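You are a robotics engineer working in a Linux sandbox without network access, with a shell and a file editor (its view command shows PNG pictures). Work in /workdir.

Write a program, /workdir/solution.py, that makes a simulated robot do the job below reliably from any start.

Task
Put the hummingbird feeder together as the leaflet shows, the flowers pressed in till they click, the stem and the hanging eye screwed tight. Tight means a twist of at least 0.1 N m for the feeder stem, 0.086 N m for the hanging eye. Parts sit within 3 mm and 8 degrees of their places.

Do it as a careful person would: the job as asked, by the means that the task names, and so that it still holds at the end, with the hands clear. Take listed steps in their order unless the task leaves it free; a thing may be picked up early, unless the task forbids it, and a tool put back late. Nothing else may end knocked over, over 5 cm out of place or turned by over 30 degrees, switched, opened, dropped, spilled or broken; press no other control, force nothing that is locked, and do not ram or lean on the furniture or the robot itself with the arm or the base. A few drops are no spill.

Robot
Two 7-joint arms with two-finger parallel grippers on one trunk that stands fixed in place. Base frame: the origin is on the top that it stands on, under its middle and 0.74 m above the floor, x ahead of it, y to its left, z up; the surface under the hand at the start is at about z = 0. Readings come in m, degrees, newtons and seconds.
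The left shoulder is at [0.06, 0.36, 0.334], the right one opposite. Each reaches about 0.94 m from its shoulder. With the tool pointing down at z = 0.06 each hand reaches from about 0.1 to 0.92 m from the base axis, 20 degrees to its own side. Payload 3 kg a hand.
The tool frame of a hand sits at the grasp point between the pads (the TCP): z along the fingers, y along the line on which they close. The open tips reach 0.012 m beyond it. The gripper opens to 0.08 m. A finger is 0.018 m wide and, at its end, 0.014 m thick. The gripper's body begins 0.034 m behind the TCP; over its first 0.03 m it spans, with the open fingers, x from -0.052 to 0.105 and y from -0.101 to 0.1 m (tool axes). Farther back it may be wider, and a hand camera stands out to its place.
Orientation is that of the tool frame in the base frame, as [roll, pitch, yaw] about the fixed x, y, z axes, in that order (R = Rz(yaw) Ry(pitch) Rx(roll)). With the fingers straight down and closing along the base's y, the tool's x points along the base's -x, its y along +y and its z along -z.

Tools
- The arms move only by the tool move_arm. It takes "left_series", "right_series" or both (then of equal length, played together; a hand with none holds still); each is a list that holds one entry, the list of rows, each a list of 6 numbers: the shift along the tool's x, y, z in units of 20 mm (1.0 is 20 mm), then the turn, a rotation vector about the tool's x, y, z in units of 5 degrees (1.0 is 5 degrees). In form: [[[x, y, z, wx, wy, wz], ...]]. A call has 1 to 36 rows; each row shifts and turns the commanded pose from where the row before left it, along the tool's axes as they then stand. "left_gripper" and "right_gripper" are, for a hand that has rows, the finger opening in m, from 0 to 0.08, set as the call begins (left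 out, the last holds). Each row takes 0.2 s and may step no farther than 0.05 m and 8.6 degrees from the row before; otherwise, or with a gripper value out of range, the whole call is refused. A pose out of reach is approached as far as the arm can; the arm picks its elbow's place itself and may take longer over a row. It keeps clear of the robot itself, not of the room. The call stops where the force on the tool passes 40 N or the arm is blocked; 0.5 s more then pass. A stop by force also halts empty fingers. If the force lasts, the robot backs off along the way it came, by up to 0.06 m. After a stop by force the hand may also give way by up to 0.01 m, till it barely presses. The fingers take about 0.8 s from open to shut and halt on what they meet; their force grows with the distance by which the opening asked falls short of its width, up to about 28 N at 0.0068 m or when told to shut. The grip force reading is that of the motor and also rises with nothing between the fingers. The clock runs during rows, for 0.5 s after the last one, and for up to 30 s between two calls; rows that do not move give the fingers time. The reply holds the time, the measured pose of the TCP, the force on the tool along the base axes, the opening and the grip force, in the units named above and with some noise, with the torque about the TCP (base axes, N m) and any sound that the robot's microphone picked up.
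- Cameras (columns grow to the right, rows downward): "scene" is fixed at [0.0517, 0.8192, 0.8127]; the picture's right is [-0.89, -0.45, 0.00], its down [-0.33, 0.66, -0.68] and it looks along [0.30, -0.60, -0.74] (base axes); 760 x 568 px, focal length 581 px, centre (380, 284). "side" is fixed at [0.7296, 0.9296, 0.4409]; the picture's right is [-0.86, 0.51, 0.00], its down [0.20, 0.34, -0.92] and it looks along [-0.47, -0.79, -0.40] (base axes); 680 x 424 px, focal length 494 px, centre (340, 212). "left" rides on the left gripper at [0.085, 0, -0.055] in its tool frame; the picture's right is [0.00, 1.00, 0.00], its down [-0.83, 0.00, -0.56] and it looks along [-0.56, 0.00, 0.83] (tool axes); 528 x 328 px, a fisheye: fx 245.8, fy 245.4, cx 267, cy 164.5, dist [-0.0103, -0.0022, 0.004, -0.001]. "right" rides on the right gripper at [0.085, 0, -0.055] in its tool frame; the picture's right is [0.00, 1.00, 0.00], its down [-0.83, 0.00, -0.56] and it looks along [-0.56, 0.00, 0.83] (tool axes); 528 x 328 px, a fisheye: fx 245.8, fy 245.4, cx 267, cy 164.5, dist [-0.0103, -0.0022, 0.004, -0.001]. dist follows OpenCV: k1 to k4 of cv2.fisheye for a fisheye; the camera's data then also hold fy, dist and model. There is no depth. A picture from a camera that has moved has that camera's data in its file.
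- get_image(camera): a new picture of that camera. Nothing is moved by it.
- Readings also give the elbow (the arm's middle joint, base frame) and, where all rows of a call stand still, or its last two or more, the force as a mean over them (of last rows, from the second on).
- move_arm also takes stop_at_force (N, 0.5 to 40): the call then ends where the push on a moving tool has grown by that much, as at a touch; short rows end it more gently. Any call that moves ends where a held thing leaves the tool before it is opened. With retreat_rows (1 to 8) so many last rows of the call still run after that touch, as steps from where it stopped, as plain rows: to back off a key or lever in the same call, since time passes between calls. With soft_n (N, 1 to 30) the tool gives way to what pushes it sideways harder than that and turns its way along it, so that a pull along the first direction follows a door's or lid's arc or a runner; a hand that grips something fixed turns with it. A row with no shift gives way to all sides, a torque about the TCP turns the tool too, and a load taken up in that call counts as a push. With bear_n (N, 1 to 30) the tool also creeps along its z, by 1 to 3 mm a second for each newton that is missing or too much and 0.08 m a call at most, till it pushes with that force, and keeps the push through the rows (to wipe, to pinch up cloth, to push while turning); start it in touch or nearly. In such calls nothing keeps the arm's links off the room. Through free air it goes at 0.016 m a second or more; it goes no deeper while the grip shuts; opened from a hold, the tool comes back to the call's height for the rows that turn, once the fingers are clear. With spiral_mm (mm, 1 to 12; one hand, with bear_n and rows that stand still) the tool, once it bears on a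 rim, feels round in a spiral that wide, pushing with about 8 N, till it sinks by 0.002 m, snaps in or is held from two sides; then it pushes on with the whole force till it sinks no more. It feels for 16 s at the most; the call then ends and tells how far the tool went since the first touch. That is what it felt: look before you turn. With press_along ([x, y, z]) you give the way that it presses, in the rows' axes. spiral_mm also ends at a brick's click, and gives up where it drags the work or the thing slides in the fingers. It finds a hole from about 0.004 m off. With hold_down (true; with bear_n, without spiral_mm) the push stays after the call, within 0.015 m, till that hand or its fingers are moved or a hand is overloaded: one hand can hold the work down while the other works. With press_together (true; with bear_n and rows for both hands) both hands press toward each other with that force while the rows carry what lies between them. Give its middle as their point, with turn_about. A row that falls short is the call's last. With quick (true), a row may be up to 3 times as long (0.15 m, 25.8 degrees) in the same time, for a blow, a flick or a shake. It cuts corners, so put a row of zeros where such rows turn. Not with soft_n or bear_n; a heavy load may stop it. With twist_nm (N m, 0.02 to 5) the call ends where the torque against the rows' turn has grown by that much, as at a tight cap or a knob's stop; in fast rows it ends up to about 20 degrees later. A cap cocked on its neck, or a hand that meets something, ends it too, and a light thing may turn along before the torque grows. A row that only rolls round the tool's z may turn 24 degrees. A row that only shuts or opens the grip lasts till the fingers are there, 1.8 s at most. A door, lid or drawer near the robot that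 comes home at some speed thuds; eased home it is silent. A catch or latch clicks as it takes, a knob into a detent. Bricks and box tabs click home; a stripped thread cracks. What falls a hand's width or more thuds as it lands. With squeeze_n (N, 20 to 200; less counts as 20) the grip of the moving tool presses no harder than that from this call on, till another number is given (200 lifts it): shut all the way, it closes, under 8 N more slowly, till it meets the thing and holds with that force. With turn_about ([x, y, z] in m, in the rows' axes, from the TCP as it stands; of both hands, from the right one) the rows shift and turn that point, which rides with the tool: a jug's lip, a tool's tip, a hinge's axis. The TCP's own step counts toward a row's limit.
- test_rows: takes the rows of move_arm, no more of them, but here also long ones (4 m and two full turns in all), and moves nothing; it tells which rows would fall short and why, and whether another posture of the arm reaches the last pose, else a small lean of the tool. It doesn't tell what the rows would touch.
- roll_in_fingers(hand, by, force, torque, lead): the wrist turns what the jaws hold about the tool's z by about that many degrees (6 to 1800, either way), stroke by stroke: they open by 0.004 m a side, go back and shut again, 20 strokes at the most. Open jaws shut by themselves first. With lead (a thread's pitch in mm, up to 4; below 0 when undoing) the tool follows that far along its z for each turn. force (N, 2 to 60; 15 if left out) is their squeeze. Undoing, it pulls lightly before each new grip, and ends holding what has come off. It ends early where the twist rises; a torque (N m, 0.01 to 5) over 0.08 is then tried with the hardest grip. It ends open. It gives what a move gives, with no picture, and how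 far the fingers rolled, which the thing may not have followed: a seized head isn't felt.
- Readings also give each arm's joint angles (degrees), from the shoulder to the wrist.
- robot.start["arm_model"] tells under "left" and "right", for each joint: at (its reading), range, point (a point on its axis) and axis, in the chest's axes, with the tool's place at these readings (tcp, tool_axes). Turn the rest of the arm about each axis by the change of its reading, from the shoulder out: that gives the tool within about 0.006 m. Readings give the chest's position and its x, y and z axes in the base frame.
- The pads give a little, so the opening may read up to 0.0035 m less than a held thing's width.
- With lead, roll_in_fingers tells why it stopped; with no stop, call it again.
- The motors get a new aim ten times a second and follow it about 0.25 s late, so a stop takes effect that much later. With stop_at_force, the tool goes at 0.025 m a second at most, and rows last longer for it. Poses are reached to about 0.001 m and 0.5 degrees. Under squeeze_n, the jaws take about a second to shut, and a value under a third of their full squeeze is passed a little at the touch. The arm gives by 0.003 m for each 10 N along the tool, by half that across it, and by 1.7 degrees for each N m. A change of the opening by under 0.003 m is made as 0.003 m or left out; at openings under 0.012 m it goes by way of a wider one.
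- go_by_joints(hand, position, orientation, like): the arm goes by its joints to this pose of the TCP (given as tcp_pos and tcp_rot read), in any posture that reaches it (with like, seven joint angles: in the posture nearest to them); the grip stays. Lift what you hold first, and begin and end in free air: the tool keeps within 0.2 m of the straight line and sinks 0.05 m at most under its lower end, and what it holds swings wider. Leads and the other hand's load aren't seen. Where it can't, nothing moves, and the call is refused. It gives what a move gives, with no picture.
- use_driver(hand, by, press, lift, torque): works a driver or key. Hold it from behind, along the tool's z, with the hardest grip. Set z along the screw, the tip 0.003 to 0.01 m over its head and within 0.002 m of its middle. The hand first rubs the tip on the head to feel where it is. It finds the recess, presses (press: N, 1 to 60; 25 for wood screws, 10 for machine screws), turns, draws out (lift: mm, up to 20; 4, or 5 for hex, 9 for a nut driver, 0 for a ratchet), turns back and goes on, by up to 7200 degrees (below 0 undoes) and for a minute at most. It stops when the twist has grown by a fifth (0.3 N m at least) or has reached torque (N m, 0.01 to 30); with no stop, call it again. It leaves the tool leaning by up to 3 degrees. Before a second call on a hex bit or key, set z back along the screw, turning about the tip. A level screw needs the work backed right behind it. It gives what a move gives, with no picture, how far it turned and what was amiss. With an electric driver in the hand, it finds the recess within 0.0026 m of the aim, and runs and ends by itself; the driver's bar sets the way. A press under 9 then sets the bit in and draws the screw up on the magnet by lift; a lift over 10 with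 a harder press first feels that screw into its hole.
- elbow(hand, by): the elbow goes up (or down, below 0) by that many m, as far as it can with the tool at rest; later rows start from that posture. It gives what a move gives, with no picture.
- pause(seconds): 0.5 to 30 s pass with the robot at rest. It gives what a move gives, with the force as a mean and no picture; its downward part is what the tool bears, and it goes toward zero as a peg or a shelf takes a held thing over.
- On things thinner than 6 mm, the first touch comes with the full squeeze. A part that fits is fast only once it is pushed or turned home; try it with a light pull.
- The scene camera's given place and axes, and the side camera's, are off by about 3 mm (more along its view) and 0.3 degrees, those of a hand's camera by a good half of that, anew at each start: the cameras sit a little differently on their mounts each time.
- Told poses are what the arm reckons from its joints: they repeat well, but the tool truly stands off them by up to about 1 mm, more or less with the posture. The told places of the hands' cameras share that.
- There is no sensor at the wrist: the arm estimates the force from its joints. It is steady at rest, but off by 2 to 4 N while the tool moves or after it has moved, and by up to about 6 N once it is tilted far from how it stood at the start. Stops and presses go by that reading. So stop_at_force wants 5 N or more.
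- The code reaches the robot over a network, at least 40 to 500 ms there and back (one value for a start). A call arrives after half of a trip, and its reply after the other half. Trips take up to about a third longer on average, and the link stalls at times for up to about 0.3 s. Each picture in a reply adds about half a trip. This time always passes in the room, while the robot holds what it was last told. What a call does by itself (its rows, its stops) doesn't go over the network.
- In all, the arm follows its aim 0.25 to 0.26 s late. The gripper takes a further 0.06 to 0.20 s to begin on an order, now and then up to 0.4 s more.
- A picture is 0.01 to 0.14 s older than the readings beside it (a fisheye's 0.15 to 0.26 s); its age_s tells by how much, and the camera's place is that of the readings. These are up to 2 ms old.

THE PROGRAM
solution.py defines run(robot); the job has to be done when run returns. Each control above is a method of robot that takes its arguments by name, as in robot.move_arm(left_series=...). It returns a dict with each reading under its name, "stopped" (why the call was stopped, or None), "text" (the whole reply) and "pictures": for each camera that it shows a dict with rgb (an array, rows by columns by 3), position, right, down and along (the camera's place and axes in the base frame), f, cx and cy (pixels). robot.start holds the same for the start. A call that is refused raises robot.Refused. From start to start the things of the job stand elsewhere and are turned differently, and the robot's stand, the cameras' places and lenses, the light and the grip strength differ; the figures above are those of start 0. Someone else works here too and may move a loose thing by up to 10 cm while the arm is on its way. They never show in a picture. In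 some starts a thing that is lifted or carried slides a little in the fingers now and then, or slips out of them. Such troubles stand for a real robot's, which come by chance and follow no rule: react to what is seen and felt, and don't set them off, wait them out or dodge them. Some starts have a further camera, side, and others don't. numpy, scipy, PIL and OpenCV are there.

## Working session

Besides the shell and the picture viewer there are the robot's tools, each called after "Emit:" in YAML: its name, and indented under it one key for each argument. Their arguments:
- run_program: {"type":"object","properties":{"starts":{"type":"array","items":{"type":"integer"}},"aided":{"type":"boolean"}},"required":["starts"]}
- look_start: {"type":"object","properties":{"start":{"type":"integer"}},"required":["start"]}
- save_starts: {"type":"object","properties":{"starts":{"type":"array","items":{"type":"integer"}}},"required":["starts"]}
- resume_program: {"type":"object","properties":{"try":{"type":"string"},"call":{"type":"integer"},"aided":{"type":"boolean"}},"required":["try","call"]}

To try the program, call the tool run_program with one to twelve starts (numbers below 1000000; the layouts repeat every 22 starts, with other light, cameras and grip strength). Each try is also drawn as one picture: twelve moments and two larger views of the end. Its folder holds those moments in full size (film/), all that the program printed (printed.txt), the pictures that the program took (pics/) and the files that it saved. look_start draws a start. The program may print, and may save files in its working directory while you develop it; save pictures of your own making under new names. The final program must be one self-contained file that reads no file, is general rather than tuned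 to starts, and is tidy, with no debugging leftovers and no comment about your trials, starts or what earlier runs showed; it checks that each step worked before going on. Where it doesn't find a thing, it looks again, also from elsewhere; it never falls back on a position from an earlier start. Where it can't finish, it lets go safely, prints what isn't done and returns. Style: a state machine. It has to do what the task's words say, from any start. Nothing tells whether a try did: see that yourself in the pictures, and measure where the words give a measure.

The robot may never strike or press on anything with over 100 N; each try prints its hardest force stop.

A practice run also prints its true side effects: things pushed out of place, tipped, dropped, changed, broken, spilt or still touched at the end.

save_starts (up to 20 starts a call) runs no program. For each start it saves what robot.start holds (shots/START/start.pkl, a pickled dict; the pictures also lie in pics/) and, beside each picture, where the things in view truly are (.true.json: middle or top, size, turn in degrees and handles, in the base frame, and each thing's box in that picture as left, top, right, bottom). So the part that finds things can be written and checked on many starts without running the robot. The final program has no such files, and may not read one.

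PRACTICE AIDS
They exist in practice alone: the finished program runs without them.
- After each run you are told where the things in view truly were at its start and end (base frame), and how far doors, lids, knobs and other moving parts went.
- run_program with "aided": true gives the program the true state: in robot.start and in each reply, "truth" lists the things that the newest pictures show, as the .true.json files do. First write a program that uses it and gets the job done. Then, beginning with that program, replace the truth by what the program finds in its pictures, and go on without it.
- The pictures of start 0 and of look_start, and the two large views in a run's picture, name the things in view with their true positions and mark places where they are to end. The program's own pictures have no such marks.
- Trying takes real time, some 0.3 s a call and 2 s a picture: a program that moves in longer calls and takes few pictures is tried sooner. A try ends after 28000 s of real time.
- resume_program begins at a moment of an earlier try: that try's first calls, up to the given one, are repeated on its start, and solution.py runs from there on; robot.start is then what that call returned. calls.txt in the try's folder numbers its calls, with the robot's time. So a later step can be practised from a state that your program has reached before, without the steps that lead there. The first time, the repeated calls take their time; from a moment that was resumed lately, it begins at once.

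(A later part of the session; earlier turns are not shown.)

```bash
cd /workdir; cat src/a_head.py src/b_kin.py src/c_shapes.py
```

```text
"""Assembles the hummingbird feeder of the leaflet with two arms and their hand cameras."""
import copy
from itertools import product

import cv2
import numpy as np
from scipy import ndimage
from scipy.linalg import block_diag
from scipy.spatial import ConvexHull
from scipy.spatial.transform import Rotation

HANDS = ("left", "right")
UP = np.array([0.0, 0.0, 1.0])
MM = 0.001


# --------------------------------------------------------------------------------------------
# Poses (4 x 4 matrices; metres and degrees)
# --------------------------------------------------------------------------------------------

def unit(v):
    v = np.asarray(v, float)
    return v / np.maximum(np.linalg.norm(v, axis=-1, keepdims=True), 1e-12)


def pose(position=(0, 0, 0), rotation=np.eye(3)):
    T = np.eye(4)
    T[:3, :3] = rotation
    T[:3, 3] = position
    return T


def shift(x=0.0, y=0.0, z=0.0):
    return pose((x, y, z))


def turn(axis, degrees):
    """Turn about x, y or z (0, 1, 2); an array of angles gives a stack of poses."""
    a = np.radians(degrees)
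    T = np.zeros(np.shape(a) + (4, 4))
    i, j = (axis + 1) % 3, (axis + 2) % 3
    T[..., axis, axis] = T[..., 3, 3] = 1.0
    T[..., i, i] = T[..., j, j] = np.cos(a)
    T[..., j, i] = np.sin(a)
    T[..., i, j] = -np.sin(a)
    return T


def inv(T):
    out = np.zeros_like(T)
    out[..., :3, :3] = np.swapaxes(T[..., :3, :3], -1, -2)
    out[..., :3, 3] = -np.einsum("...ij,...j->...i", out[..., :3, :3], T[..., :3, 3])
    out[..., 3, 3] = 1.0
    return out


def apply(T, points):
    return np.asarray(points, float) @ np.swapaxes(T[..., :3, :3], -1, -2) + (
        T[:3, 3] if T.ndim == 2 else T[..., None, :3, 3])


def moved(T, by):
    """The pose shifted along the base axes."""
    return pose(by) @ T


def nudge(step):
    """The pose of a small step: three shifts, then a rotation vector in radians."""
    return pose(step[:3], Rotation.from_rotvec(step[3:6]).as_matrix())


def rotvec(R):
    return Rotation.from_matrix(R).as_rotvec()


def angle(a, b):
    return np.degrees(np.arccos(np.clip(np.sum(unit(a) * unit(b), axis=-1), -1, 1)))


def gap_between(A, B):
    """Distance (m) and angle (degrees) between two poses."""
    return (np.linalg.norm(A[:3, 3] - B[:3, 3]),
            np.degrees(np.linalg.norm(rotvec(A[:3, :3].T @ B[:3, :3]))))


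def blend(A, B, share):
    R = A[:3, :3] @ Rotation.from_rotvec(share * rotvec(A[:3, :3].T @ B[:3, :3])).as_matrix()
    return pose(A[:3, 3] + share * (B[:3, 3] - A[:3, 3]), R)


def heading(v):
    return np.degrees(np.arctan2(v[1], v[0]))


def wrap(degrees, period=360.0):
    return (degrees + period / 2) % period - period / 2


def frame(position, z, y):
    """The pose with this z axis and a y axis as near to y as can be."""
    z = unit(z)
    x = unit(np.cross(y, z))
    return pose(position, np.stack([x, np.cross(z, x), z], axis=1))


DOWN = turn(1, 180.0)


# --------------------------------------------------------------------------------------------
# Arm kinematics (joint angles as they are read, in degrees; the left arm mirrors the right)
# --------------------------------------------------------------------------------------------

SHOULDER = np.array([0.06, -0.36, 0.334])
UPPER_ARM, ELBOW_OFFSET, FOREARM, WRIST_OFFSET, WRIST_TO_TCP = 0.316, 0.0825, 0.384, 0.088, 0.207
JOINT_RANGE = np.array([[-164, 164], [-99, 99], [-164, 164], [6, 174], [-164, 164], [-33, 179],
                        [-209, 119]], float)
JOINT_SIGN = np.array([1, 1, 1, -1, 1, -1, 1.0])
JOINT_ZERO = np.array([0, 0, 0, 0, 0, 180, 0.0])
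LINKS = [pose(SHOULDER), turn(0, -90), turn(0, 90) @ shift(z=UPPER_ARM),
         shift(ELBOW_OFFSET) @ turn(0, 90), shift(-ELBOW_OFFSET) @ turn(0, -90) @ shift(z=FOREARM),
         turn(0, 90), shift(WRIST_OFFSET) @ turn(0, 90)]
FLANGE = shift(z=WRIST_TO_TCP) @ turn(2, 180)
MIRROR = np.diag([1.0, -1.0, 1.0, 1.0])


def sided(hand, T):
    return MIRROR @ T @ MIRROR if hand == "left" else T


def link_frames(hand, joints):
    """The frames of the seven links and of the tool, shape (..., 8, 4, 4)."""
    q = np.asarray(joints, float) * JOINT_SIGN + JOINT_ZERO
    T, frames = np.eye(4), []
    for i, link in enumerate(LINKS):
        T = T @ link @ turn(2, q[..., i])
        frames.append(T)
    frames.append(T @ FLANGE)
    return sided(hand, np.stack(frames, axis=-3))


def tool_pose(hand, joints):
    return link_frames(hand, joints)[..., 7, :, :]


def postures(hand, T, margin=4.0, step=4.0):
    """All the joint angles that put the tool at T, sampled along the last joint."""
    T = sided(hand, T)
    q7 = np.arange(JOINT_RANGE[6, 0] + margin, JOINT_RANGE[6, 1] - margin, step)
    wrist = T @ inv(FLANGE) @ turn(2, -q7) @ inv(LINKS[6])
    v = apply(inv(wrist), SHOULDER[None])[:, 0]
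    upper, lower = np.hypot(UPPER_ARM, ELBOW_OFFSET), np.hypot(FOREARM, ELBOW_OFFSET)
    cosine = (upper ** 2 + lower ** 2 - np.sum(v * v, axis=1)) / (2 * upper * lower)
    q4 = (np.arccos(np.clip(cosine, -1, 1)) - np.pi - np.arctan2(ELBOW_OFFSET, UPPER_ARM)
          - np.arctan2(ELBOW_OFFSET, FOREARM))
    ux = ELBOW_OFFSET * (1 - np.cos(q4)) - UPPER_ARM * np.sin(q4)
    uy = ELBOW_OFFSET * np.sin(q4) - UPPER_ARM * np.cos(q4) - FOREARM
    ok = np.tile((np.abs(cosine) < 1) & (np.abs(v[:, 2]) < np.abs(ux)), 2)
    q5 = np.arcsin(np.clip(v[:, 2] / ux, -1, 1))
    q5 = np.concatenate([q5, np.pi - q5])[ok]
    q7, q4, ux, uy, v, wrist = (np.concatenate([a, a])[ok] for a in (q7, q4, ux, uy, v, wrist))
    q6 = np.arctan2(uy, ux * np.cos(q5)) - np.arctan2(v[:, 1], v[:, 0])
    q4, q5, q6 = np.degrees([q4, q5, q6])
    R = wrist @ inv(LINKS[3] @ turn(2, q4) @ LINKS[4] @ turn(2, q5) @ LINKS[5] @ turn(2, q6))
    found = []
    for s in (1, -1):
        q1 = np.degrees(np.arctan2(s * R[:, 1, 2], s * R[:, 0, 2]))
        q2 = s * np.degrees(np.arccos(np.clip(R[:, 2, 2], -1, 1)))
        q3 = np.degrees(np.arctan2(s * R[:, 2, 1], -s * R[:, 2, 0]))
        found.append(np.stack([q1, q2, q3, -q4, wrap(q5), wrap(180 - q6), q7], axis=1))
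    found = np.concatenate(found)
    return found[joint_margin(found) > margin]


def joint_margin(joints):
    return np.minimum(joints - JOINT_RANGE[:, 0], JOINT_RANGE[:, 1] - joints).min(axis=-1)


def jacobian(hand, frames):
    """Tool shift (m) and turn (radians) for a radian of each joint."""
    axes = frames[..., :7, :3, 2] * (JOINT_SIGN * (-1 if hand == "left" else 1))[:, None]
    levers = frames[..., 7:, :3, 3] - frames[..., :7, :3, 3]
    return np.swapaxes(np.concatenate([np.cross(axes, levers), axes], axis=-1), -1, -2)


def follow(hand, joints, poses):
    """The joint angles with which the arm tracks these tool poses; None where it cannot."""
    track = []
    q = np.array(joints, float)
    for T in poses:
        for _ in range(6):
            frames = link_frames(hand, q)
            error = np.concatenate([T[:3, 3] - frames[7, :3, 3],
                                    rotvec(T[:3, :3] @ frames[7, :3, :3].T)])
            if np.abs(error).max() < 2e-4:
                break
            J = jacobian(hand, frames)
            q = q + np.degrees(J.T @ np.linalg.solve(J @ J.T + 1e-5 * np.eye(6), error))
        else:
            return None
        if joint_margin(q) < 1.5 or np.abs(q - (track[-1] if track else joints)).max() > 20:
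            return None
        track.append(q)
    return np.array(track)


# --------------------------------------------------------------------------------------------
# Shapes: unions of convex solids, given in mm
# --------------------------------------------------------------------------------------------

class Solid:
    """A convex body: its corners, its face planes and points along its edges."""

    def __init__(self, corners_mm):
        self.corners = np.asarray(corners_mm, float) * MM
        self.middle = self.corners.mean(axis=0)
        hull = ConvexHull(self.corners)
        self.volume = hull.volume
        self.triangles = self.corners[hull.simplices]
        self.planes = np.unique(hull.equations.round(7), axis=0)
        spacing = max(1.2 * MM, np.ptp(self.corners, axis=0).max() / 60)
        rows = []
        for face, (triangle, neighbours) in enumerate(zip(hull.simplices, hull.neighbors)):
            for k, other in enumerate(neighbours):
                n0, n1 = hull.equations[face, :3], hull.equations[other, :3]
                if other < face or n0 @ n1 > 0.9999:
                    continue
                a, b = self.corners[np.delete(triangle, k)]
                count = max(1, round(np.linalg.norm(b - a) / spacing))
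                rows += [(a + (b - a) * (i + 0.5) / count, unit(b - a), n0, n1)
                         for i in range(count)]
        self.edges = np.array(rows)

    def entry(self, origin, rays):
        """How far along each ray (1 is its end) it enters the solid; inf where it misses."""
        slope = rays @ self.planes[:, :3].T
        slope[np.abs(slope) < 1e-12] = 1e-12
        t = -(self.planes[:, :3] @ origin + self.planes[:, 3]) / slope
        enter = np.where(slope < 0, t, -np.inf).max(axis=1)
        leave = np.where(slope > 0, t, np.inf).min(axis=1)
        return np.where((enter < leave) & (leave > 0), enter, np.inf)

    def distance(self, points):
        """Distance from the solid, never too large; negative inside."""
        return (points @ self.planes[:, :3].T + self.planes[:, 3]).max(axis=-1)

    def surface(self, spacing):
        points = [self.corners]
        for a, b, c in self.triangles:
            n = int(max(np.linalg.norm(b - a), np.linalg.norm(c - a), np.linalg.norm(c - b))
                    / (0.5 * spacing)) + 1
            i, j = np.triu_indices(n + 1)
            points.append(a + np.outer(i / n, b - a) + np.outer((j - i) / n, c - a))
        return thinned(np.concatenate(points), 0.75 * spacing)


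def thinned(points, spacing):
    _, first = np.unique(np.floor(points / spacing).astype(int), axis=0, return_index=True)
    return points[np.sort(first)]


def placed(corners, at):
    return corners if at is None else apply(at, corners)


def box(x, y, z, at=None):
    return Solid(placed(np.array([(a, b, c) for a in x for b in y for c in z], float), at))


def circle(radius, z=0.0, sides=24, centre=(0, 0)):
    a = np.arange(sides) * 2 * np.pi / sides
    r = radius * 2 / (1 + np.cos(np.pi / sides))
    return np.stack([centre[0] + r * np.cos(a), centre[1] + r * np.sin(a), np.full(sides, z)], 1)


def square(side, z, centre=(0, 0)):
    return np.array([(centre[0] + a * side / 2, centre[1] + b * side / 2, z)
                     for a, b in ((1, 1), (-1, 1), (-1, -1), (1, -1))])


def lathe(profile, sides=24, at=None):
    """A convex solid of revolution from (radius, z) pairs."""
    return Solid(placed(np.concatenate([circle(r, z, sides) for r, z in profile]), at))


def loop_edges(corners_mm, normal=UP, closed=True):
    """Points along a polygon that runs anticlockwise round the normal, with their tangent,
    outward direction and that normal."""
    corners = np.asarray(corners_mm, float) * MM
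    rows = []
    for a, b in list(zip(corners, np.roll(corners, -1, axis=0)))[:None if closed else -1]:
        count = max(1, round(np.linalg.norm(b - a) / (1.2 * MM)))
        skip = 1 if count > 4 else 0
        rows += [(a + (b - a) * (i + 0.5) / count, unit(b - a), np.cross(unit(b - a), normal),
                  normal) for i in range(skip, count - skip)]
    return np.array(rows)


class Shape:
    """A rigid thing of one colour cue; holes are dark patches on its faces."""

    def __init__(self, cue, solids, holes=(), spacing=3.0, hidden=()):
        self.cue, self.solids = cue, list(solids)
        self.holes = np.concatenate(holes) if holes else np.zeros((0, 4, 3))
        self.bodies = self.solids + list(hidden)
        self.corners = np.concatenate([s.corners for s in self.bodies])
        self.middle = np.average([s.middle for s in self.solids], axis=0,
                                 weights=[s.volume ** (2 / 3) for s in self.solids])
        self.radius = np.linalg.norm(self.corners - self.middle, axis=1).max()
        self.edges = np.concatenate([s.edges for s in self.solids])
        self.cloud = np.concatenate([s.surface(spacing * MM) for s in self.bodies])

    def entry(self, origin, rays):
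        return np.min([s.entry(origin, rays) for s in self.bodies], axis=0)

    def distance(self, points):
        return np.min([s.distance(points) for s in self.bodies], axis=0)

    def contours(self, eye):
        """What shows from this point: (cue, points, outward directions) of outline and holes."""
        p, t, n0, n1 = np.moveaxis(self.edges, 1, 0)
        rim = np.sum((eye - p) * n0, axis=1) * np.sum((eye - p) * n1, axis=1) < 0
        p, out = p[rim], unit(np.cross(t[rim], p[rim] - eye))
        out *= np.sign(np.sum(out * (n0 + n1)[rim], axis=1))[:, None]
        rays = p + 1.0 * MM * out - eye
        free = np.all([np.isinf(s.entry(eye, rays)) for s in self.solids], axis=0)
        free &= self.entry(eye, rays) > 1
        found = [(self.cue, p[free], out[free])]
        if len(self.holes):
            p, t, side, normal = np.moveaxis(self.holes, 1, 0)
            out = unit(np.cross(t, p - eye))
            out *= np.sign(np.sum(out * side, axis=1))[:, None]
            free = (angle(eye - p, normal) < 68) & (self.entry(eye, p + MM * normal - eye) > 1)
            found.append(("dark", p[free], out[free]))
        return found


QUARTERS = [turn(2, a) for a in (0, 90, 180, 270)]

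PERCH_PEG, PERCH_TOP, PERCH_BAR_X, PERCH_BAR_Z = 18.2, 35.8, 30.0, 23.0
PERCH = Shape("red", [
    Solid(np.concatenate([square(6, 0), square(8.3, 1.8), square(8.3, PERCH_PEG)])),
    box((-6.1, 6.1), (-6.1, 6.1), (PERCH_PEG, PERCH_TOP)),
    box((6, PERCH_BAR_X), (-2.9, 2.9), (PERCH_BAR_Z - 2.9, PERCH_BAR_Z + 2.9)),
    lathe([(2.9, -22), (2.9, 22)], 12, shift(PERCH_BAR_X, 0, PERCH_BAR_Z) @ turn(0, 90))])

FLOWER_PEG, FLOWER_DISC, FLOWER_TOP = 10.5, 13.0, 24.0
PETAL = np.array([(x, s * y, z) for x, y in ((0, 3), (10.2, 6.4), (14.4, 2.6), (15.3, 0.9))
                  for s in (-1, 1) for z in (FLOWER_PEG, FLOWER_DISC)])
FLOWER = Shape("yellow", [
    lathe([(3, 0), (4, 1.5), (4, FLOWER_PEG)], 16),
    lathe([(6.7, FLOWER_DISC), (6.7, FLOWER_TOP - 1), (5.7, FLOWER_TOP)], 16),
    *(Solid(apply(turn(2, a), PETAL)) for a in range(0, 360, 60))],
    [loop_edges(circle(1.8, FLOWER_TOP, 10))])

EYE_NUT, EYE_RING_Z, EYE_RING_RADIUS = 14.5, 25.4, 11.0
RING_PIECE = np.concatenate([apply(turn(1, a), circle(2.1, 0, 8, (EYE_RING_RADIUS, 0)))
                             for a in (-11.25, 11.25)])
EYE = Shape("brass", [
    lathe([(12, 0), (12, EYE_NUT - 0.7), (11.3, EYE_NUT)]),
    *(Solid(apply(shift(z=EYE_RING_Z) @ turn(1, a), RING_PIECE))
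      for a in np.arange(-225, 46, 22.5))])

STEM_NUT, STEM_COLLAR, STEM_THREAD, STEM_TOP = 16.4, 72.2, 141.8, 150.0
STEM = Shape("brass", [
    lathe([(13, 0), (13, STEM_NUT - 1), (12, STEM_NUT)]),
    lathe([(5.8, STEM_NUT), (5.8, STEM_COLLAR - 3.3)], 16),
    lathe([(10.7, STEM_COLLAR - 3.3), (10.7, STEM_COLLAR)]),
    lathe([(2.9, STEM_COLLAR), (2.9, STEM_THREAD)], 12),
    lathe([(2.5, STEM_THREAD), (2.5, STEM_TOP)], 12)])

BEAD_TOP = 18.0
BEAD = Shape("teal", [lathe([(8.4, 0), (11.3, 3.5), (12.4, 7), (12.4, 11), (11.3, 14.5),
                             (8.4, BEAD_TOP)])],
             [loop_edges(circle(4.6, BEAD_TOP, 20)), loop_edges(circle(4.6, 0, 20)[::-1], -UP)])

MOAT_RIM, MOAT_TOP = 28.0, 30.0
MOAT = Shape("green", [lathe([(25.2, 0), (26.1, MOAT_RIM)], 36),
                       lathe([(7.8, MOAT_RIM), (7.8, MOAT_TOP)], 16)],
             [loop_edges(circle(23.4, MOAT_RIM, 60)), loop_edges(circle(3.4, MOAT_TOP, 16)),
              loop_edges(circle(7.8, MOAT_TOP, 32)[::-1])], 5)

GUARD_DOME, GUARD_TOP = 28.3, 48.0
GUARD = Shape("red", [lathe([(14.9, GUARD_DOME), (14.9, GUARD_TOP)], 32)],
              [loop_edges(circle(3.5, GUARD_TOP, 16))], 7,
              [lathe([(70, 0), (45, 19), (14, GUARD_DOME - 0.5)], 32)])

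COVER_PLATE, COVER_TOP, PORT_RADIUS = 6.1, 22.0, 53.0
COVER = Shape("red", [
    lathe([(76.3, 0), (76.3, COVER_PLATE)], 64), lathe([(17, COVER_PLATE), (17, COVER_TOP)], 32)],
    [loop_edges(square(16.9, COVER_TOP)),
     *(loop_edges(apply(Q, circle(4.45, COVER_PLATE, 16, (PORT_RADIUS, 0)))) for Q in QUARTERS)], 7)

SOCKET_RADIUS, SOCKET_TOP, BASIN_RIM, POST_TOP, STUD_TOP = 90.1, 28.0, 33.8, 56.0, 64.0
STUD = Shape("brass", [lathe([(2.5, POST_TOP), (2.5, STUD_TOP)], 12)])
BASIN = Shape("pale", [
    lathe([(63, 0), (75.1, BASIN_RIM)], 64),
    *(box((SOCKET_RADIUS - 9, SOCKET_RADIUS + 9), (-9, 9), (0, SOCKET_TOP), Q) for Q in QUARTERS),
    *(box((60, SOCKET_RADIUS - 9), (-3.2, 3.2), (2, SOCKET_TOP - 2), Q) for Q in QUARTERS)],
    [loop_edges(apply(Q, square(8.8, SOCKET_TOP, (SOCKET_RADIUS, 0)))) for Q in QUARTERS], 6,
    [box((-8, 8), (-8, 8), (BASIN_RIM, POST_TOP)), *STUD.solids])

BLOCK_TOP = 26.0
BLOCK = Shape("green", [box((-100, 100), (-140, 140), (0, BLOCK_TOP))], spacing=12)

LEAFLET_DEPTH = 193.0
LEAFLET = Shape("pale", [Solid([(x, y, z) for y in (-210, 210) for x, z in (
    (0, 0), (0, 4), (150, 265), (155, 265), (LEAFLET_DEPTH, 0))])], spacing=30)
```

```bash
cd /workdir; cat src/d_vision.py
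```

```text
# --------------------------------------------------------------------------------------------
# Pictures, colour cues and the fit of a shape to its contours
# --------------------------------------------------------------------------------------------

def ramp(value, low, high):
    return np.clip((value - low) / (high - low), 0, 1)


def sample(image, uv):
    flat = uv.reshape(-1, uv.shape[-2], 2).astype(np.float32)
    out = cv2.remap(image, flat, None, cv2.INTER_LINEAR, borderMode=cv2.BORDER_REPLICATE)
    return out.reshape(uv.shape[:-1] + image.shape[2:])


class View:
    """A picture, the pose of its camera (x right, y down, z ahead) and what blocks its sight."""

    def __init__(self, picture, camera, blockers=(), balls=np.zeros((0, 4))):
        self.rgb = np.asarray(picture["rgb"], np.float32)
        self.size = np.array(self.rgb.shape[1::-1])
        self.camera = camera
        self.focal = np.array([picture["f"], picture.get("fy", picture["f"])])
        self.centre = np.array([picture["cx"], picture["cy"]])
        self.dist = np.asarray(picture["dist"])
        self.blockers, self.balls = list(blockers), balls
        self.cues = {}

    @property
    def eye(self):
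        return self.camera[:3, 3]

    def bent(self, theta):
        t2, k = np.minimum(theta, 1.6) ** 2, self.dist
        return theta * (1 + t2 * (k[0] + t2 * (k[1] + t2 * (k[2] + t2 * k[3]))))

    def project(self, points):
        p = (points - self.eye) @ self.camera[:3, :3]
        r = np.maximum(np.hypot(p[..., 0], p[..., 1]), 1e-9)
        return self.centre + self.focal * p[..., :2] * (
            self.bent(np.arctan2(r, p[..., 2])) / r)[..., None]

    def rays(self, uv):
        p = (np.asarray(uv, float) - self.centre) / self.focal
        r = np.maximum(np.linalg.norm(p, axis=-1, keepdims=True), 1e-9)
        table = np.linspace(0, 1.5, 600)
        theta = np.interp(r, self.bent(table), table)
        return np.concatenate([p / r * np.sin(theta), np.cos(theta)], -1) @ self.camera[:3, :3].T

    def on_level(self, uv, z):
        rays = self.rays(uv)
        return self.eye + rays * ((z - self.eye[2]) / np.minimum(rays[..., 2:], -1e-3))

    def inside(self, uv, border=3):
        ok = np.all((uv > border) & (uv < self.size - 1 - border), axis=-1)
        return ok & (np.linalg.norm((uv - self.centre) / self.focal, axis=-1) < 1.04)

    def unblocked(self, points, blockers=()):
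        """Which of the points the robot and these (shape, pose) pairs leave in sight."""
        blockers = self.blockers + list(blockers)
        bounds = [(*apply(T, shape.middle), shape.radius) for shape, T in blockers]
        balls = np.concatenate([np.reshape(bounds, (-1, 4)), self.balls])
        rays, centres = points - self.eye, balls[:, :3] - self.eye
        lengths, dots = np.sum(rays ** 2, axis=1), centres @ rays.T
        t = np.clip(dots / lengths, 0, 1)
        met = (np.sum(centres ** 2, axis=1) - balls[:, 3] ** 2)[:, None] < t * (2 * dots - t * lengths)
        free = ~met[len(blockers):].any(axis=0)
        for (shape, T), near in zip(blockers, met):
            near = near & free
            if near.any():
                free[near] = shape.entry(apply(inv(T), self.eye), rays[near] @ T[:3, :3]) > 1
        return free

    def seen(self, points, blockers=()):
        seen = self.inside(self.project(points))
        seen[seen] = self.unblocked(points[seen], blockers)
        return seen

    def open_to_table(self, blockers=()):
        """A picture that is 1 where the sight down to the table is free, else 0."""
        grid = np.stack(np.meshgrid(*(np.arange(1, n, 3.0) for n in self.size)), axis=-1)
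        free = self.seen(self.on_level(grid.reshape(-1, 2), 0.03), blockers).reshape(grid.shape[:2])
        free = cv2.erode(free.astype(np.float32), np.ones((3, 3)))
        return cv2.resize(free, tuple(self.size), interpolation=cv2.INTER_NEAREST)

    def shifted(self, by):
        view = copy.copy(self)
        view.camera = moved(self.camera, by)
        return view

    def cue(self, name):
        """How much each pixel looks like this colour, from 0 to 1."""
        if not self.cues:
            self.cues.update(colour_cues(self.rgb))
        return self.cues[name]


def colour_cues(rgb):
    """The colour cast is taken from the wooden top, whose shades lie along warm = amber."""
    r, g, b = np.moveaxis(np.log(cv2.GaussianBlur(rgb, (0, 0), 0.7) + 10), 2, 0)
    warm, amber = r - g, g - b
    wood = (warm > 0.15) & (warm < 0.6) & (amber > 0.1) & (amber < 0.6) & (g > 3.9)
    cast = np.median((warm - amber)[wood]) if wood.mean() > 0.05 else 0.0
    lean = warm - amber - cast
    level = np.percentile(warm[wood] + amber[wood], 70) / 2 if wood.mean() > 0.05 else 0.32
    not_green = ramp(warm, -0.2, -0.05)
    cues = {
        "red": ramp(lean, 0.2, 0.6) * ramp(warm, 0.2, 0.4),
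        "yellow": ramp(-lean, 0.2, 0.5) * not_green,
        "brass": np.maximum(ramp(-lean, 0.15, 0.4), ramp(amber - level, 0.12, 0.32)) * not_green,
        "teal": ramp(-warm, 0.1, 0.4) * ramp(-amber, -0.12, 0.02),
        "green": ramp(-warm, 0.0, 0.25) * ramp(amber, 0.0, 0.12),
        "pale": ramp(level - (np.abs(warm) + np.abs(amber)) / 2, 0.2 * level, 0.6 * level)
        * ramp(g, 3.8, 4.3),
        "wood": ramp(-np.abs(lean), -0.25, -0.15) * ramp(warm + amber, 0.7 * level, 1.2 * level),
        "dark": -1.4 * np.maximum(np.maximum(r, g), b)}
    return {name: image.astype(np.float32) for name, image in cues.items()}


def measure_edges(view, cue, points, outward, reach):
    """Looks across each contour point for the step where the cue ends. Gives the step's offset
    (pixels, outward), its weight (0 where there is none) and the pixels to a metre."""
    uv = view.project(points)
    normal = view.project(points + 1e-4 * outward) - uv
    scale = np.linalg.norm(normal, axis=1)
    normal /= scale[:, None]
    steps = np.arange(-reach - 2.5, reach + 2.6, 0.5)
    profile = sample(view.cue(cue), uv[:, None] + steps[:, None] * normal[:, None])
    kernel = np.array([1, 1, 1, 1, 0.6, 0, -0.6, -1, -1, -1, -1]) / 4.6
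    drop = ndimage.correlate1d(profile, kernel, axis=1)[:, 5:-5]
    steps = steps[5:-5]
    best = np.argmax(np.minimum(drop, 0.9) * np.exp(-0.35 * (steps / reach) ** 2) + 0.05 * drop, 1)
    weight = ramp(drop[np.arange(len(best)), best], 0.15, 0.45)
    offset = steps[best]
    if reach <= 3:
        fine = np.arange(-2.5, 2.6, 0.25)
        for _ in range(2):
            colour = sample(view.rgb, uv[:, None] + (offset[:, None] + fine)[..., None]
                            * normal[:, None])
            change = np.linalg.norm(colour - colour[:, -3:].mean(axis=1, keepdims=True), axis=2)
            change = np.maximum.accumulate(change[:, ::-1], axis=1)
            contrast = np.maximum(change[:, -2], 1e-3)
            share = np.minimum(change / contrast[:, None], 1)
            offset = offset + np.clip(share.sum(axis=1) * 0.25 - 2.625, -1, 1)
        weight = weight * ramp(contrast, 8, 30)
    return offset, weight, scale / 1e-4


class Fit:
    """A shape, a guess at its pose, and how well the pictures bear it out. The pose is expected
    within sigma of the first guess: mm along, then degrees about, the given axes."""

    def __init__(self, shape, T, sigma=(20, 20, 20, 40, 40, 40), axes=np.eye(3), pivot=None):
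        self.shape, self.T, self.guess = shape, T, T
        self.pivot = shape.middle if pivot is None else pivot
        self.stiffness = np.kron(np.eye(2), axes.T) / np.concatenate(
            [np.multiply(sigma[:3], MM), np.radians(sigma[3:])])[:, None]
        self.support, self.supports, self.counts = 0.0, [], []
        self.score, self.purities = -np.inf, []

    def drift(self):
        return np.concatenate([apply(self.T, self.pivot) - apply(self.guess, self.pivot),
                               rotvec(self.T[:3, :3] @ self.guess[:3, :3].T)])

    def advance(self, step):
        pivot = apply(self.T, self.pivot)
        self.T = pose(pivot) @ nudge(step) @ pose(-pivot) @ self.T


def contour_rows(shape, T, view, blockers, reach):
    """Every visible contour point as a row: the point, its outward direction, the offset, weight
    and scale of its edge, and whether it belongs to a hole."""
    rows = [np.zeros((0, 10))]
    for cue, points, outward in shape.contours(apply(inv(T), view.eye)):
        points, outward = apply(T, points), outward @ T[:3, :3].T
        seen = view.seen(points, blockers)
        if seen.any():
            points, outward = points[seen], outward[seen]
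            rows.append(np.column_stack([points, outward,
                                         *measure_edges(view, cue, points, outward, reach),
                                         np.full(len(points), cue == "dark")]))
    return np.concatenate(rows)


def refine(fits, views, blockers=(), reaches=(7, 7, 5, 3, 3, 2, 2), slack=0.5):
    """Moves the poses till their contours lie on the edges in the pictures. The poses hold for
    the first view; the other cameras may be about slack mm off where they are thought to be.
    Blur may widen all outlines, and all holes, by a part of a pixel; that is estimated too."""
    first_view = 8 * len(fits)
    offsets = np.zeros((len(views), 3))
    stiffness = block_diag(*(block_diag(fit.stiffness, np.eye(2) / 0.3) for fit in fits),
                           np.eye(3) / 1e-6, np.eye(3 * len(views) - 3) / (slack * MM))
    prior = stiffness.T @ stiffness
    for reach in reaches:
        blocks = []
        for f, fit in enumerate(fits):
            others = list(blockers) + [(other.shape, other.T) for other in fits if other is not fit]
            for v, view in enumerate(views):
                rows = contour_rows(fit.shape, fit.T, view.shifted(offsets[v]), others, reach)
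                push, hole = rows[:, 3:6] * rows[:, 8:9], rows[:, 9:]
                J = np.zeros((len(rows), len(prior)))
                J[:, 8 * f:8 * f + 8] = np.hstack(
                    [push, np.cross(rows[:, :3] - apply(fit.T, fit.pivot), push), hole, 1 - hole])
                J[:, first_view + 3 * v:first_view + 3 * v + 3] = -push
                blocks.append(np.hstack([J, rows[:, 6:8], np.tile((f, v), (len(rows), 1))]))
        rows = np.concatenate(blocks)
        J, (offset, weight, of_fit, of_view) = rows[:, :-4], rows[:, -4:].T
        away = np.concatenate([*(np.append(fit.drift(), (0, 0)) for fit in fits), offsets.ravel()])
        step = np.zeros(len(prior))
        for _ in range(4):
            w = weight / (1 + ((offset - J @ step) / (0.25 * reach)) ** 2) / (0.4 * reach) ** 2
            step = np.linalg.solve(J.T @ (J * w[:, None]) + prior, J.T @ (w * offset) - prior @ away)
        offsets += step[first_view:].reshape(-1, 3)
        good = (weight > 0.3) & (np.abs(offset - J @ step) < 1.0)
        for f, fit in enumerate(fits):
            fit.advance(step[8 * f:8 * f + 6])
            own = [(of_fit == f) & (of_view == v) for v in range(len(views))]
            fit.counts = np.array([good[rows].sum() for rows in own])
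            fit.supports = fit.counts / (np.sum(own, axis=1) + 3)
            fit.support = fit.counts.sum() / (np.sum(own) + 3)
    return fits[0]


# --------------------------------------------------------------------------------------------
# The fingers in their own camera: they tell where that camera sits on its mount
# --------------------------------------------------------------------------------------------

CAMERA_SLANT = 34.25
CAMERA_MOUNT = shift(0.085, 0, -0.055) @ turn(1, -CAMERA_SLANT) @ turn(2, 90)
PAD_NEAR, PAD_FAR, PAD_BACK, PAD_TIP, PAD_THICK = 10.95, -8.05, -5.72, 7.88, 8.0


class Pads:
    """The edges of the dark finger pads that stand out in the hand's own picture."""

    middle = np.zeros(3)

    def __init__(self, opening):
        inner = opening / MM / 2
        outer = inner + PAD_THICK
        front = loop_edges([(PAD_NEAR, outer, PAD_BACK), (PAD_NEAR, outer, PAD_TIP),
                            (PAD_NEAR, inner + 1, PAD_TIP)], (1, 0, 0), closed=False)
        back = loop_edges([(PAD_FAR, inner + 1, PAD_BACK), (PAD_FAR, outer, PAD_BACK),
                           (PAD_NEAR, outer, PAD_BACK)], (0, 0, -1), closed=False)
        edges = np.concatenate([front, back])
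        self.edges = np.concatenate([edges, edges * (1, -1, 1)])

    def contours(self, eye):
        p, t, side, _ = np.moveaxis(self.edges, 1, 0)
        out = unit(np.cross(t, p - eye))
        return [("dark", p, out * np.sign(np.sum(out * side, axis=1))[:, None])]


def calibrate_camera(picture, opening):
    """The camera's pose in the tool frame, from a picture of the fingers."""
    view, pads = View(picture, CAMERA_MOUNT), Pads(opening)
    fits = [Fit(pads, np.eye(4), (2, 2, 2, 0.15, 0.15, 0.15)) for _ in range(9)]
    for fit, (up, across) in zip(fits, product((-3, 0, 3), repeat=2)):
        fit.T = pose(apply(CAMERA_MOUNT, np.array([across, up, 0]) * MM) - CAMERA_MOUNT[:3, 3])
        refine([fit], [view])
    return inv(max(fits, key=lambda fit: fit.support).T) @ CAMERA_MOUNT
```

```bash
cd /workdir; cat src/e_room.py src/f_plan.py
```

```text
# --------------------------------------------------------------------------------------------
# The room: what stands where, and how much space the robot has
# --------------------------------------------------------------------------------------------

WIDE_OPEN = 0.08
HORIZON = 0.05

FOOT = Shape("pale", [Solid([(x, s * y, z) for s in (-1, 1) for x, y, z in (
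    (72, 30, 0), (50, 62, 0), (0, 85, 0), (-110, 97, 0), (-155, 70, 0), (-155, 70, 15),
    (-110, 97, 15), (-110, 60, 85), (72, 25, 60), (40, 60, 60), (0, 75, 60), (55, 22, 142),
    (22, 55, 142), (-22, 55, 142), (-55, 22, 142))])], spacing=50)
MAST = Shape("dark", [lathe([(52, 0), (52, 48)], 12), box((-90, 55), (-35, 35), (48, 105)),
                      Solid(np.concatenate([circle(20, 100, 8), circle(20, 900, 8, (-148, 0))]))],
             spacing=50)
FIXTURES = [(MAST, np.eye(4)), *((FOOT, shift(SHOULDER[0], y)) for y in (-0.36, 0.36))]

# Balls (x, y, z, radius in mm) that cover each link of the right arm, in the link's frame.
LINK_BALLS = [
    [(0, 0, -170, 60), (0, 0, -120, 62), (0, -30, -55, 62), (0, -70, 0, 62), (0, -20, 0, 62)],
    [(0, 0, 30, 62), (0, 0, 70, 62), (0, -60, 30, 60), (0, -120, 0, 62), (0, -170, 0, 62)],
    [(0, 0, -100, 62), (20, 10, -50, 58), (82, 60, 0, 56), (82, 20, 0, 56)],
    [(0, 0, 20, 56), (0, 0, 60, 56), (-45, 30, 30, 56), (-82, 60, 0, 58), (-82, 100, 0, 60)],
    [(0, 0, -220, 60), (0, 50, -180, 50), (0, 80, -140, 36), (0, 85, -105, 36), (0, 88, -65, 38),
     (0, 72, 0, 58), (0, 45, 0, 58)],
    [(0, 0, 0, 52), (45, 0, 0, 50), (88, 30, 0, 52), (88, -10, 0, 50)],
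    [(0, 0, 70, 50), (0, 58, 82, 32), (0, -58, 82, 32)]]
SIDEWAYS = (1, 2, 1, 2, 1, 2, 1)
BALL_LINK = np.repeat(np.arange(7), [len(balls) for balls in LINK_BALLS])
ARM_BALLS = {"right": np.concatenate(LINK_BALLS) * MM}
ARM_BALLS["left"] = ARM_BALLS["right"] * (1, -1, 1, 1)
ARM_BALLS["left"][np.arange(len(BALL_LINK)), np.take(SIDEWAYS, BALL_LINK)] *= -1

PALM_BODY = Shape("pale", [Solid([(s * x, t * y, z) for s in (-1, 1) for t in (-1, 1) for x, y, z in
                                  ((20, 98, -34), (23, 102, -40), (31, 102, -100))])], spacing=50)
PALM = Shape("pale", [
    *PALM_BODY.solids, box((-54, -25), (-17, 17), (-82, -44)), box((75, 112), (-17, 17), (-85, -47)),
    Solid([(x, y, z) for y in (-8, 8) for x, z in ((28, -98), (28, -80), (80, -78), (80, -60))]),
    lathe([(45, -150), (45, -100)], 12)], spacing=9)
PALM_BALLS = np.array([*((0, y, -54, 28) for y in range(-80, 81, 20)),
                       *((0, y, -78, 36) for y in range(-72, 73, 24)),
                       (-38, 0, -63, 28), (93, 0, -66, 30), (52, 0, -80, 17)]) * MM
FINGER = Shape("dark", [
    box((-9, 9), (0, 14), (-7, 12)),
    Solid([(x, y, z) for x in (-10, 10) for y, z in ((3, -7), (16, -7), (3, -34), (27, -34))])],
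    spacing=3.5)
FINGER_SHADOW = Shape("dark", [Solid([(x, y, z) for x in (-11, 12) for y, z in (
    (-0.3, -36), (-0.3, 12.5), (15, 12.5), (29, -36))])], spacing=50)
FINGER_BALLS = np.array([(0, 7, 2, 14), (0, 13, -20, 18)]) * MM


def finger_poses(opening):
    return [turn(2, a) @ shift(y=opening / 2) for a in (0, 180)]


def hand_shapes(T, opening):
    return [(PALM, T), *((FINGER, T @ F) for F in finger_poses(opening))]


def as_balls(points, radius):
    return np.column_stack([points, np.full(len(points), radius)])


def carried(T, balls):
    """The balls where this pose, or each of a stack of poses, puts them."""
    centres = apply(T, balls[:, :3])
    return np.concatenate([centres, np.broadcast_to(balls[:, 3:], centres.shape[:-1] + (1,))], -1)


def hand_skin(opening):
    """Points all over the hand; those of the palm carry a margin."""
    return np.concatenate([as_balls(PALM.cloud, 4 * MM),
                           *(as_balls(apply(F, FINGER.cloud), 0) for F in finger_poses(opening))])


def robot_balls(hand, joints, opening, load=None):
    """The balls of the arm, and those of the hand with its load (shape, pose in the tool)."""
    frames = link_frames(hand, joints)
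    arm = [carried(frames[..., link, :, :], ARM_BALLS[hand][BALL_LINK == link])
           for link in range(7)]
    balls = [PALM_BALLS, *(carried(F, FINGER_BALLS) for F in finger_poses(opening))]
    if load:
        balls.append(as_balls(apply(load[1], thinned(load[0].cloud, 0.02)), 8 * MM))
    return np.concatenate(arm, axis=-2), carried(frames[..., 7, :, :], np.concatenate(balls))


def ball_gap(a, b):
    """The least gap between two sets of balls."""
    square_sum = (np.sum(a[..., :3] ** 2, axis=-1)[..., :, None]
                  + np.sum(b[..., :3] ** 2, axis=-1)[..., None, :])
    apart = np.sqrt(np.maximum(square_sum - 2 * a[..., :3] @ np.swapaxes(b[..., :3], -1, -2), 0))
    return (apart - a[..., :, None, 3] - b[..., None, :, 3]).min(axis=(-1, -2))


def shape_gap(balls, obstacles):
    """The least gap between the balls and any of the (shape, pose) pairs, up to the horizon."""
    centres, radii = balls[..., :3].reshape(-1, 3), balls[..., 3].reshape(-1)
    gap = np.full(len(radii), HORIZON)
    low, high = centres.min(axis=0), centres.max(axis=0)
    reach = HORIZON + radii.max()
    for shape, T in obstacles:
        corners = apply(T, shape.corners)
        start, end = corners.min(axis=0) - reach, corners.max(axis=0) + reach
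        if (start < high).all() and (end > low).all():
            near = np.flatnonzero(((centres > start) & (centres < end)).all(axis=1))
            if len(near):
                gap[near] = np.minimum(
                    gap[near], shape.distance(apply(inv(T), centres[near])) - radii[near])
    return gap.reshape(balls.shape[:-1]).min(axis=-1)


class Space:
    """The obstacles that one arm has to keep clear of."""

    def __init__(self, hand, obstacles, wall, other_arm, other_hand):
        self.hand, self.obstacles, self.wall = hand, list(obstacles), wall
        self.other_arm, self.other_hand = other_arm, list(other_hand)

    def room_gap(self, balls, more=()):
        level = np.minimum(balls[..., 2], self.wall - balls[..., 0]) - balls[..., 3]
        return np.minimum(level.min(axis=-1),
                          shape_gap(balls, FIXTURES + self.obstacles + self.other_hand + list(more)))

    def hand_gap(self, poses, opening, more=()):
        """The space round the hand itself, to about a millimetre."""
        return self.room_gap(carried(np.asarray(poses), hand_skin(opening)), more)

    def arm_gap(self, joints, opening, load=None, whole=True):
        """The space round the arm, roughly; unless whole, the hand may come close to things."""
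        arm, hand = robot_balls(self.hand, joints, opening, load)
        moving, wrist = arm[..., BALL_LINK >= 2, :], arm[..., BALL_LINK >= 5, :]
        both = np.concatenate([moving, hand], axis=-2)
        return np.min([self.room_gap(both) if whole else self.room_gap(moving) - 0.01,
                       ball_gap(both, self.other_arm) - 0.01,
                       ball_gap(hand, arm[..., BALL_LINK <= 4, :]),
                       ball_gap(wrist, arm[..., BALL_LINK <= 1, :])], axis=0)


# --------------------------------------------------------------------------------------------
# Postures and ways
# --------------------------------------------------------------------------------------------

TRAVEL_GAP = 0.02


def between(A, B, step=0.02, turn_step=8.0):
    """The poses along the straight way from A to B, without A."""
    distance, degrees = gap_between(A, B)
    count = int(max(distance / step, degrees / turn_step)) + 1
    return [blend(A, B, k / count) for k in range(1, count + 1)]


def posture_cost(joints):
    """Low for postures that are far from the joints' limits and from a flip of the wrist."""
    return (0.002 * np.maximum(25 - joint_margin(joints), 0) ** 2
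            + 0.003 * np.maximum(20 - joints[..., 5], 0) ** 2
            + 0.006 * np.abs(joints[..., 2]) + 0.003 * np.abs(joints[..., 4])
            + 0.01 * np.maximum(np.abs(joints[..., 0]) - 90, 0))


class Reach:
    """The posture in which the arm starts on a straight way, and what it costs."""

    def __init__(self, joints, cost):
        self.joints, self.cost = joints, cost


def find_reach(space, now, start, ends, opening, load=None, extra_cost=None, least=0.004):
    """A posture at the start pose, in free air, from which the tool can go straight through the
    end poses. None if there is none."""
    options = postures(space.hand, start)
    if not len(options):
        return None
    cost = posture_cost(options) + 0.003 * np.abs(options - now).max(axis=1)
    if extra_cost:
        cost += extra_cost(options)
    order = np.argsort(cost)[:60]
    options, cost = options[order], cost[order]
    gap = space.arm_gap(options, opening, load)
    cost = np.where(gap > least, cost + 20 * np.maximum(0.03 - gap, 0), np.inf)
    poses = [T for A, B in zip([start] + ends, ends) for T in between(A, B, 0.03, 15)]
    for _ in range(4):
        best = np.argmin(cost)
        if np.isinf(cost[best]):
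            break
        if not poses:
            return Reach(options[best], cost[best])
        track = follow(space.hand, options[best], poses)
        if track is not None and space.arm_gap(track, opening, whole=False).min() > 0.004:
            return Reach(options[best], cost[best] + posture_cost(track).max())
        cost[np.abs(options - options[best]).max(axis=1) < 15] = np.inf
    return None


def find_route(space, start, goal, opening, load=None):
    """Postures that lead from start to goal in free air, the goal last. None if there are none."""
    hand, random = space.hand, np.random.default_rng(0)
    ends = np.array([start, goal])
    end_gaps = space.arm_gap(ends, opening, load)

    def free(a, b):
        count = int(np.abs(b - a).max() / 2.5) + 2
        steps = np.linspace(a, b, count)
        near = np.abs(steps[:, None] - ends).max(axis=2)
        needed = np.minimum(TRAVEL_GAP, (end_gaps - 0.003 + 0.001 * near).min(axis=1))
        return all((space.arm_gap(steps[k::4], opening, load) > needed[k::4]).all()
                   for k in (2, 0, 1, 3) if k < count)

    def raised(joints):
        T = tool_pose(hand, joints)
        track = follow(hand, joints, [moved(T, UP * z) for z in np.arange(0.03, 0.31, 0.03)])
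        return [] if track is None else list(track[2::3])

    if free(start, goal):
        return [goal]
    trees = [[[end]] + [[end, q] for q in raised(end) if free(end, q)] for end in ends]
    pairs = sorted(((a, b) for a in trees[0] for b in trees[1]), key=lambda p: len(p[0] + p[1]))
    way = next((a + b[::-1] for a, b in pairs if free(a[-1], b[-1])), None)
    for attempt in range(300):
        if way:
            break
        side = attempt % 2
        aim = np.clip((start + goal) / 2 + random.normal(0, 25 + attempt / 6, 7),
                      JOINT_RANGE[:, 0] + 10, JOINT_RANGE[:, 1] - 10)
        branch = min(trees[side], key=lambda path: np.linalg.norm(path[-1] - aim))
        aim = branch[-1] + (aim - branch[-1]) * min(1, 40 / np.abs(aim - branch[-1]).max())
        if free(branch[-1], aim):
            trees[side].append(branch + [aim])
            other = min(trees[1 - side], key=lambda path: np.linalg.norm(path[-1] - aim))
            if free(aim, other[-1]):
                way = (branch + [aim] + other[::-1])[::1 - 2 * side]
    if not way:
        return None
    route, at = [], 0
    while at < len(way) - 1:
        at = next((k for k in range(len(way) - 1, at + 1, -1) if free(way[at], way[k])), at + 1)
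        route.append(way[at])
    return route


def short_legs(hand, start, goal):
    """Cuts a move of the joints into legs on which the tool strays little from a straight line."""
    points = tool_pose(hand, np.linspace(start, goal, 11))[:, :3, 3]
    stray = np.linalg.norm(points - np.linspace(points[0], points[-1], 11), axis=1).max()
    if stray < 0.12 and min(points[0, 2], points[-1, 2]) - points[:, 2].min() < 0.03:
        return [goal]
    middle = (start + goal) / 2
    return short_legs(hand, start, middle) + short_legs(hand, middle, goal)


def viewing_pose(point, distance, yaw, slant):
    """The tool pose whose camera sees the point from that far, on a line that leans from the
    vertical by slant and runs along yaw. The tool stays nearer to upright than that line."""
    off_centre = np.clip(0.5 * (slant - CAMERA_SLANT), -14, 14)
    R = turn(2, yaw) @ turn(1, CAMERA_SLANT + off_centre - slant) @ DOWN
    line = (turn(2, yaw) @ turn(1, -slant))[:3, 2]
    return moved(R, point + distance * line - apply(R, CAMERA_MOUNT[:3, 3]))


def find_view(space, now, point, choices, load=None, opening=WIDE_OPEN, penalty=None, bare=0.03):
    """A posture from which the camera has a free line of sight to within bare of the point.
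    The choices are (distance, slant, cost); penalty rates the camera's place."""
    options = []
    for distance, slant, cost in choices:
        for yaw in range(0, 360, 20):
            T = viewing_pose(point, distance, yaw, slant)
            eye = apply(T, CAMERA_MOUNT[:3, 3])
            options.append((cost + (penalty(eye) if penalty else 0), T, eye, distance))
    best = None
    for cost, T, eye, distance in sorted(options, key=lambda option: option[0]):
        if np.isinf(cost) or (best and cost + 0.3 > best.cost):
            break
        sight = as_balls(np.linspace(eye, point + (eye - point) * bare / distance, 30), 4 * MM)
        if min(space.room_gap(sight), ball_gap(sight, space.other_arm)) < 0:
            continue
        if space.room_gap(carried(T, PALM_BALLS)) < TRAVEL_GAP:
            continue
        reach = find_reach(space, now, T, [], opening, load, least=0.015)
        if reach and (best is None or reach.cost + cost < best.cost):
            best = Reach(reach.joints, reach.cost + cost)
    return best
```

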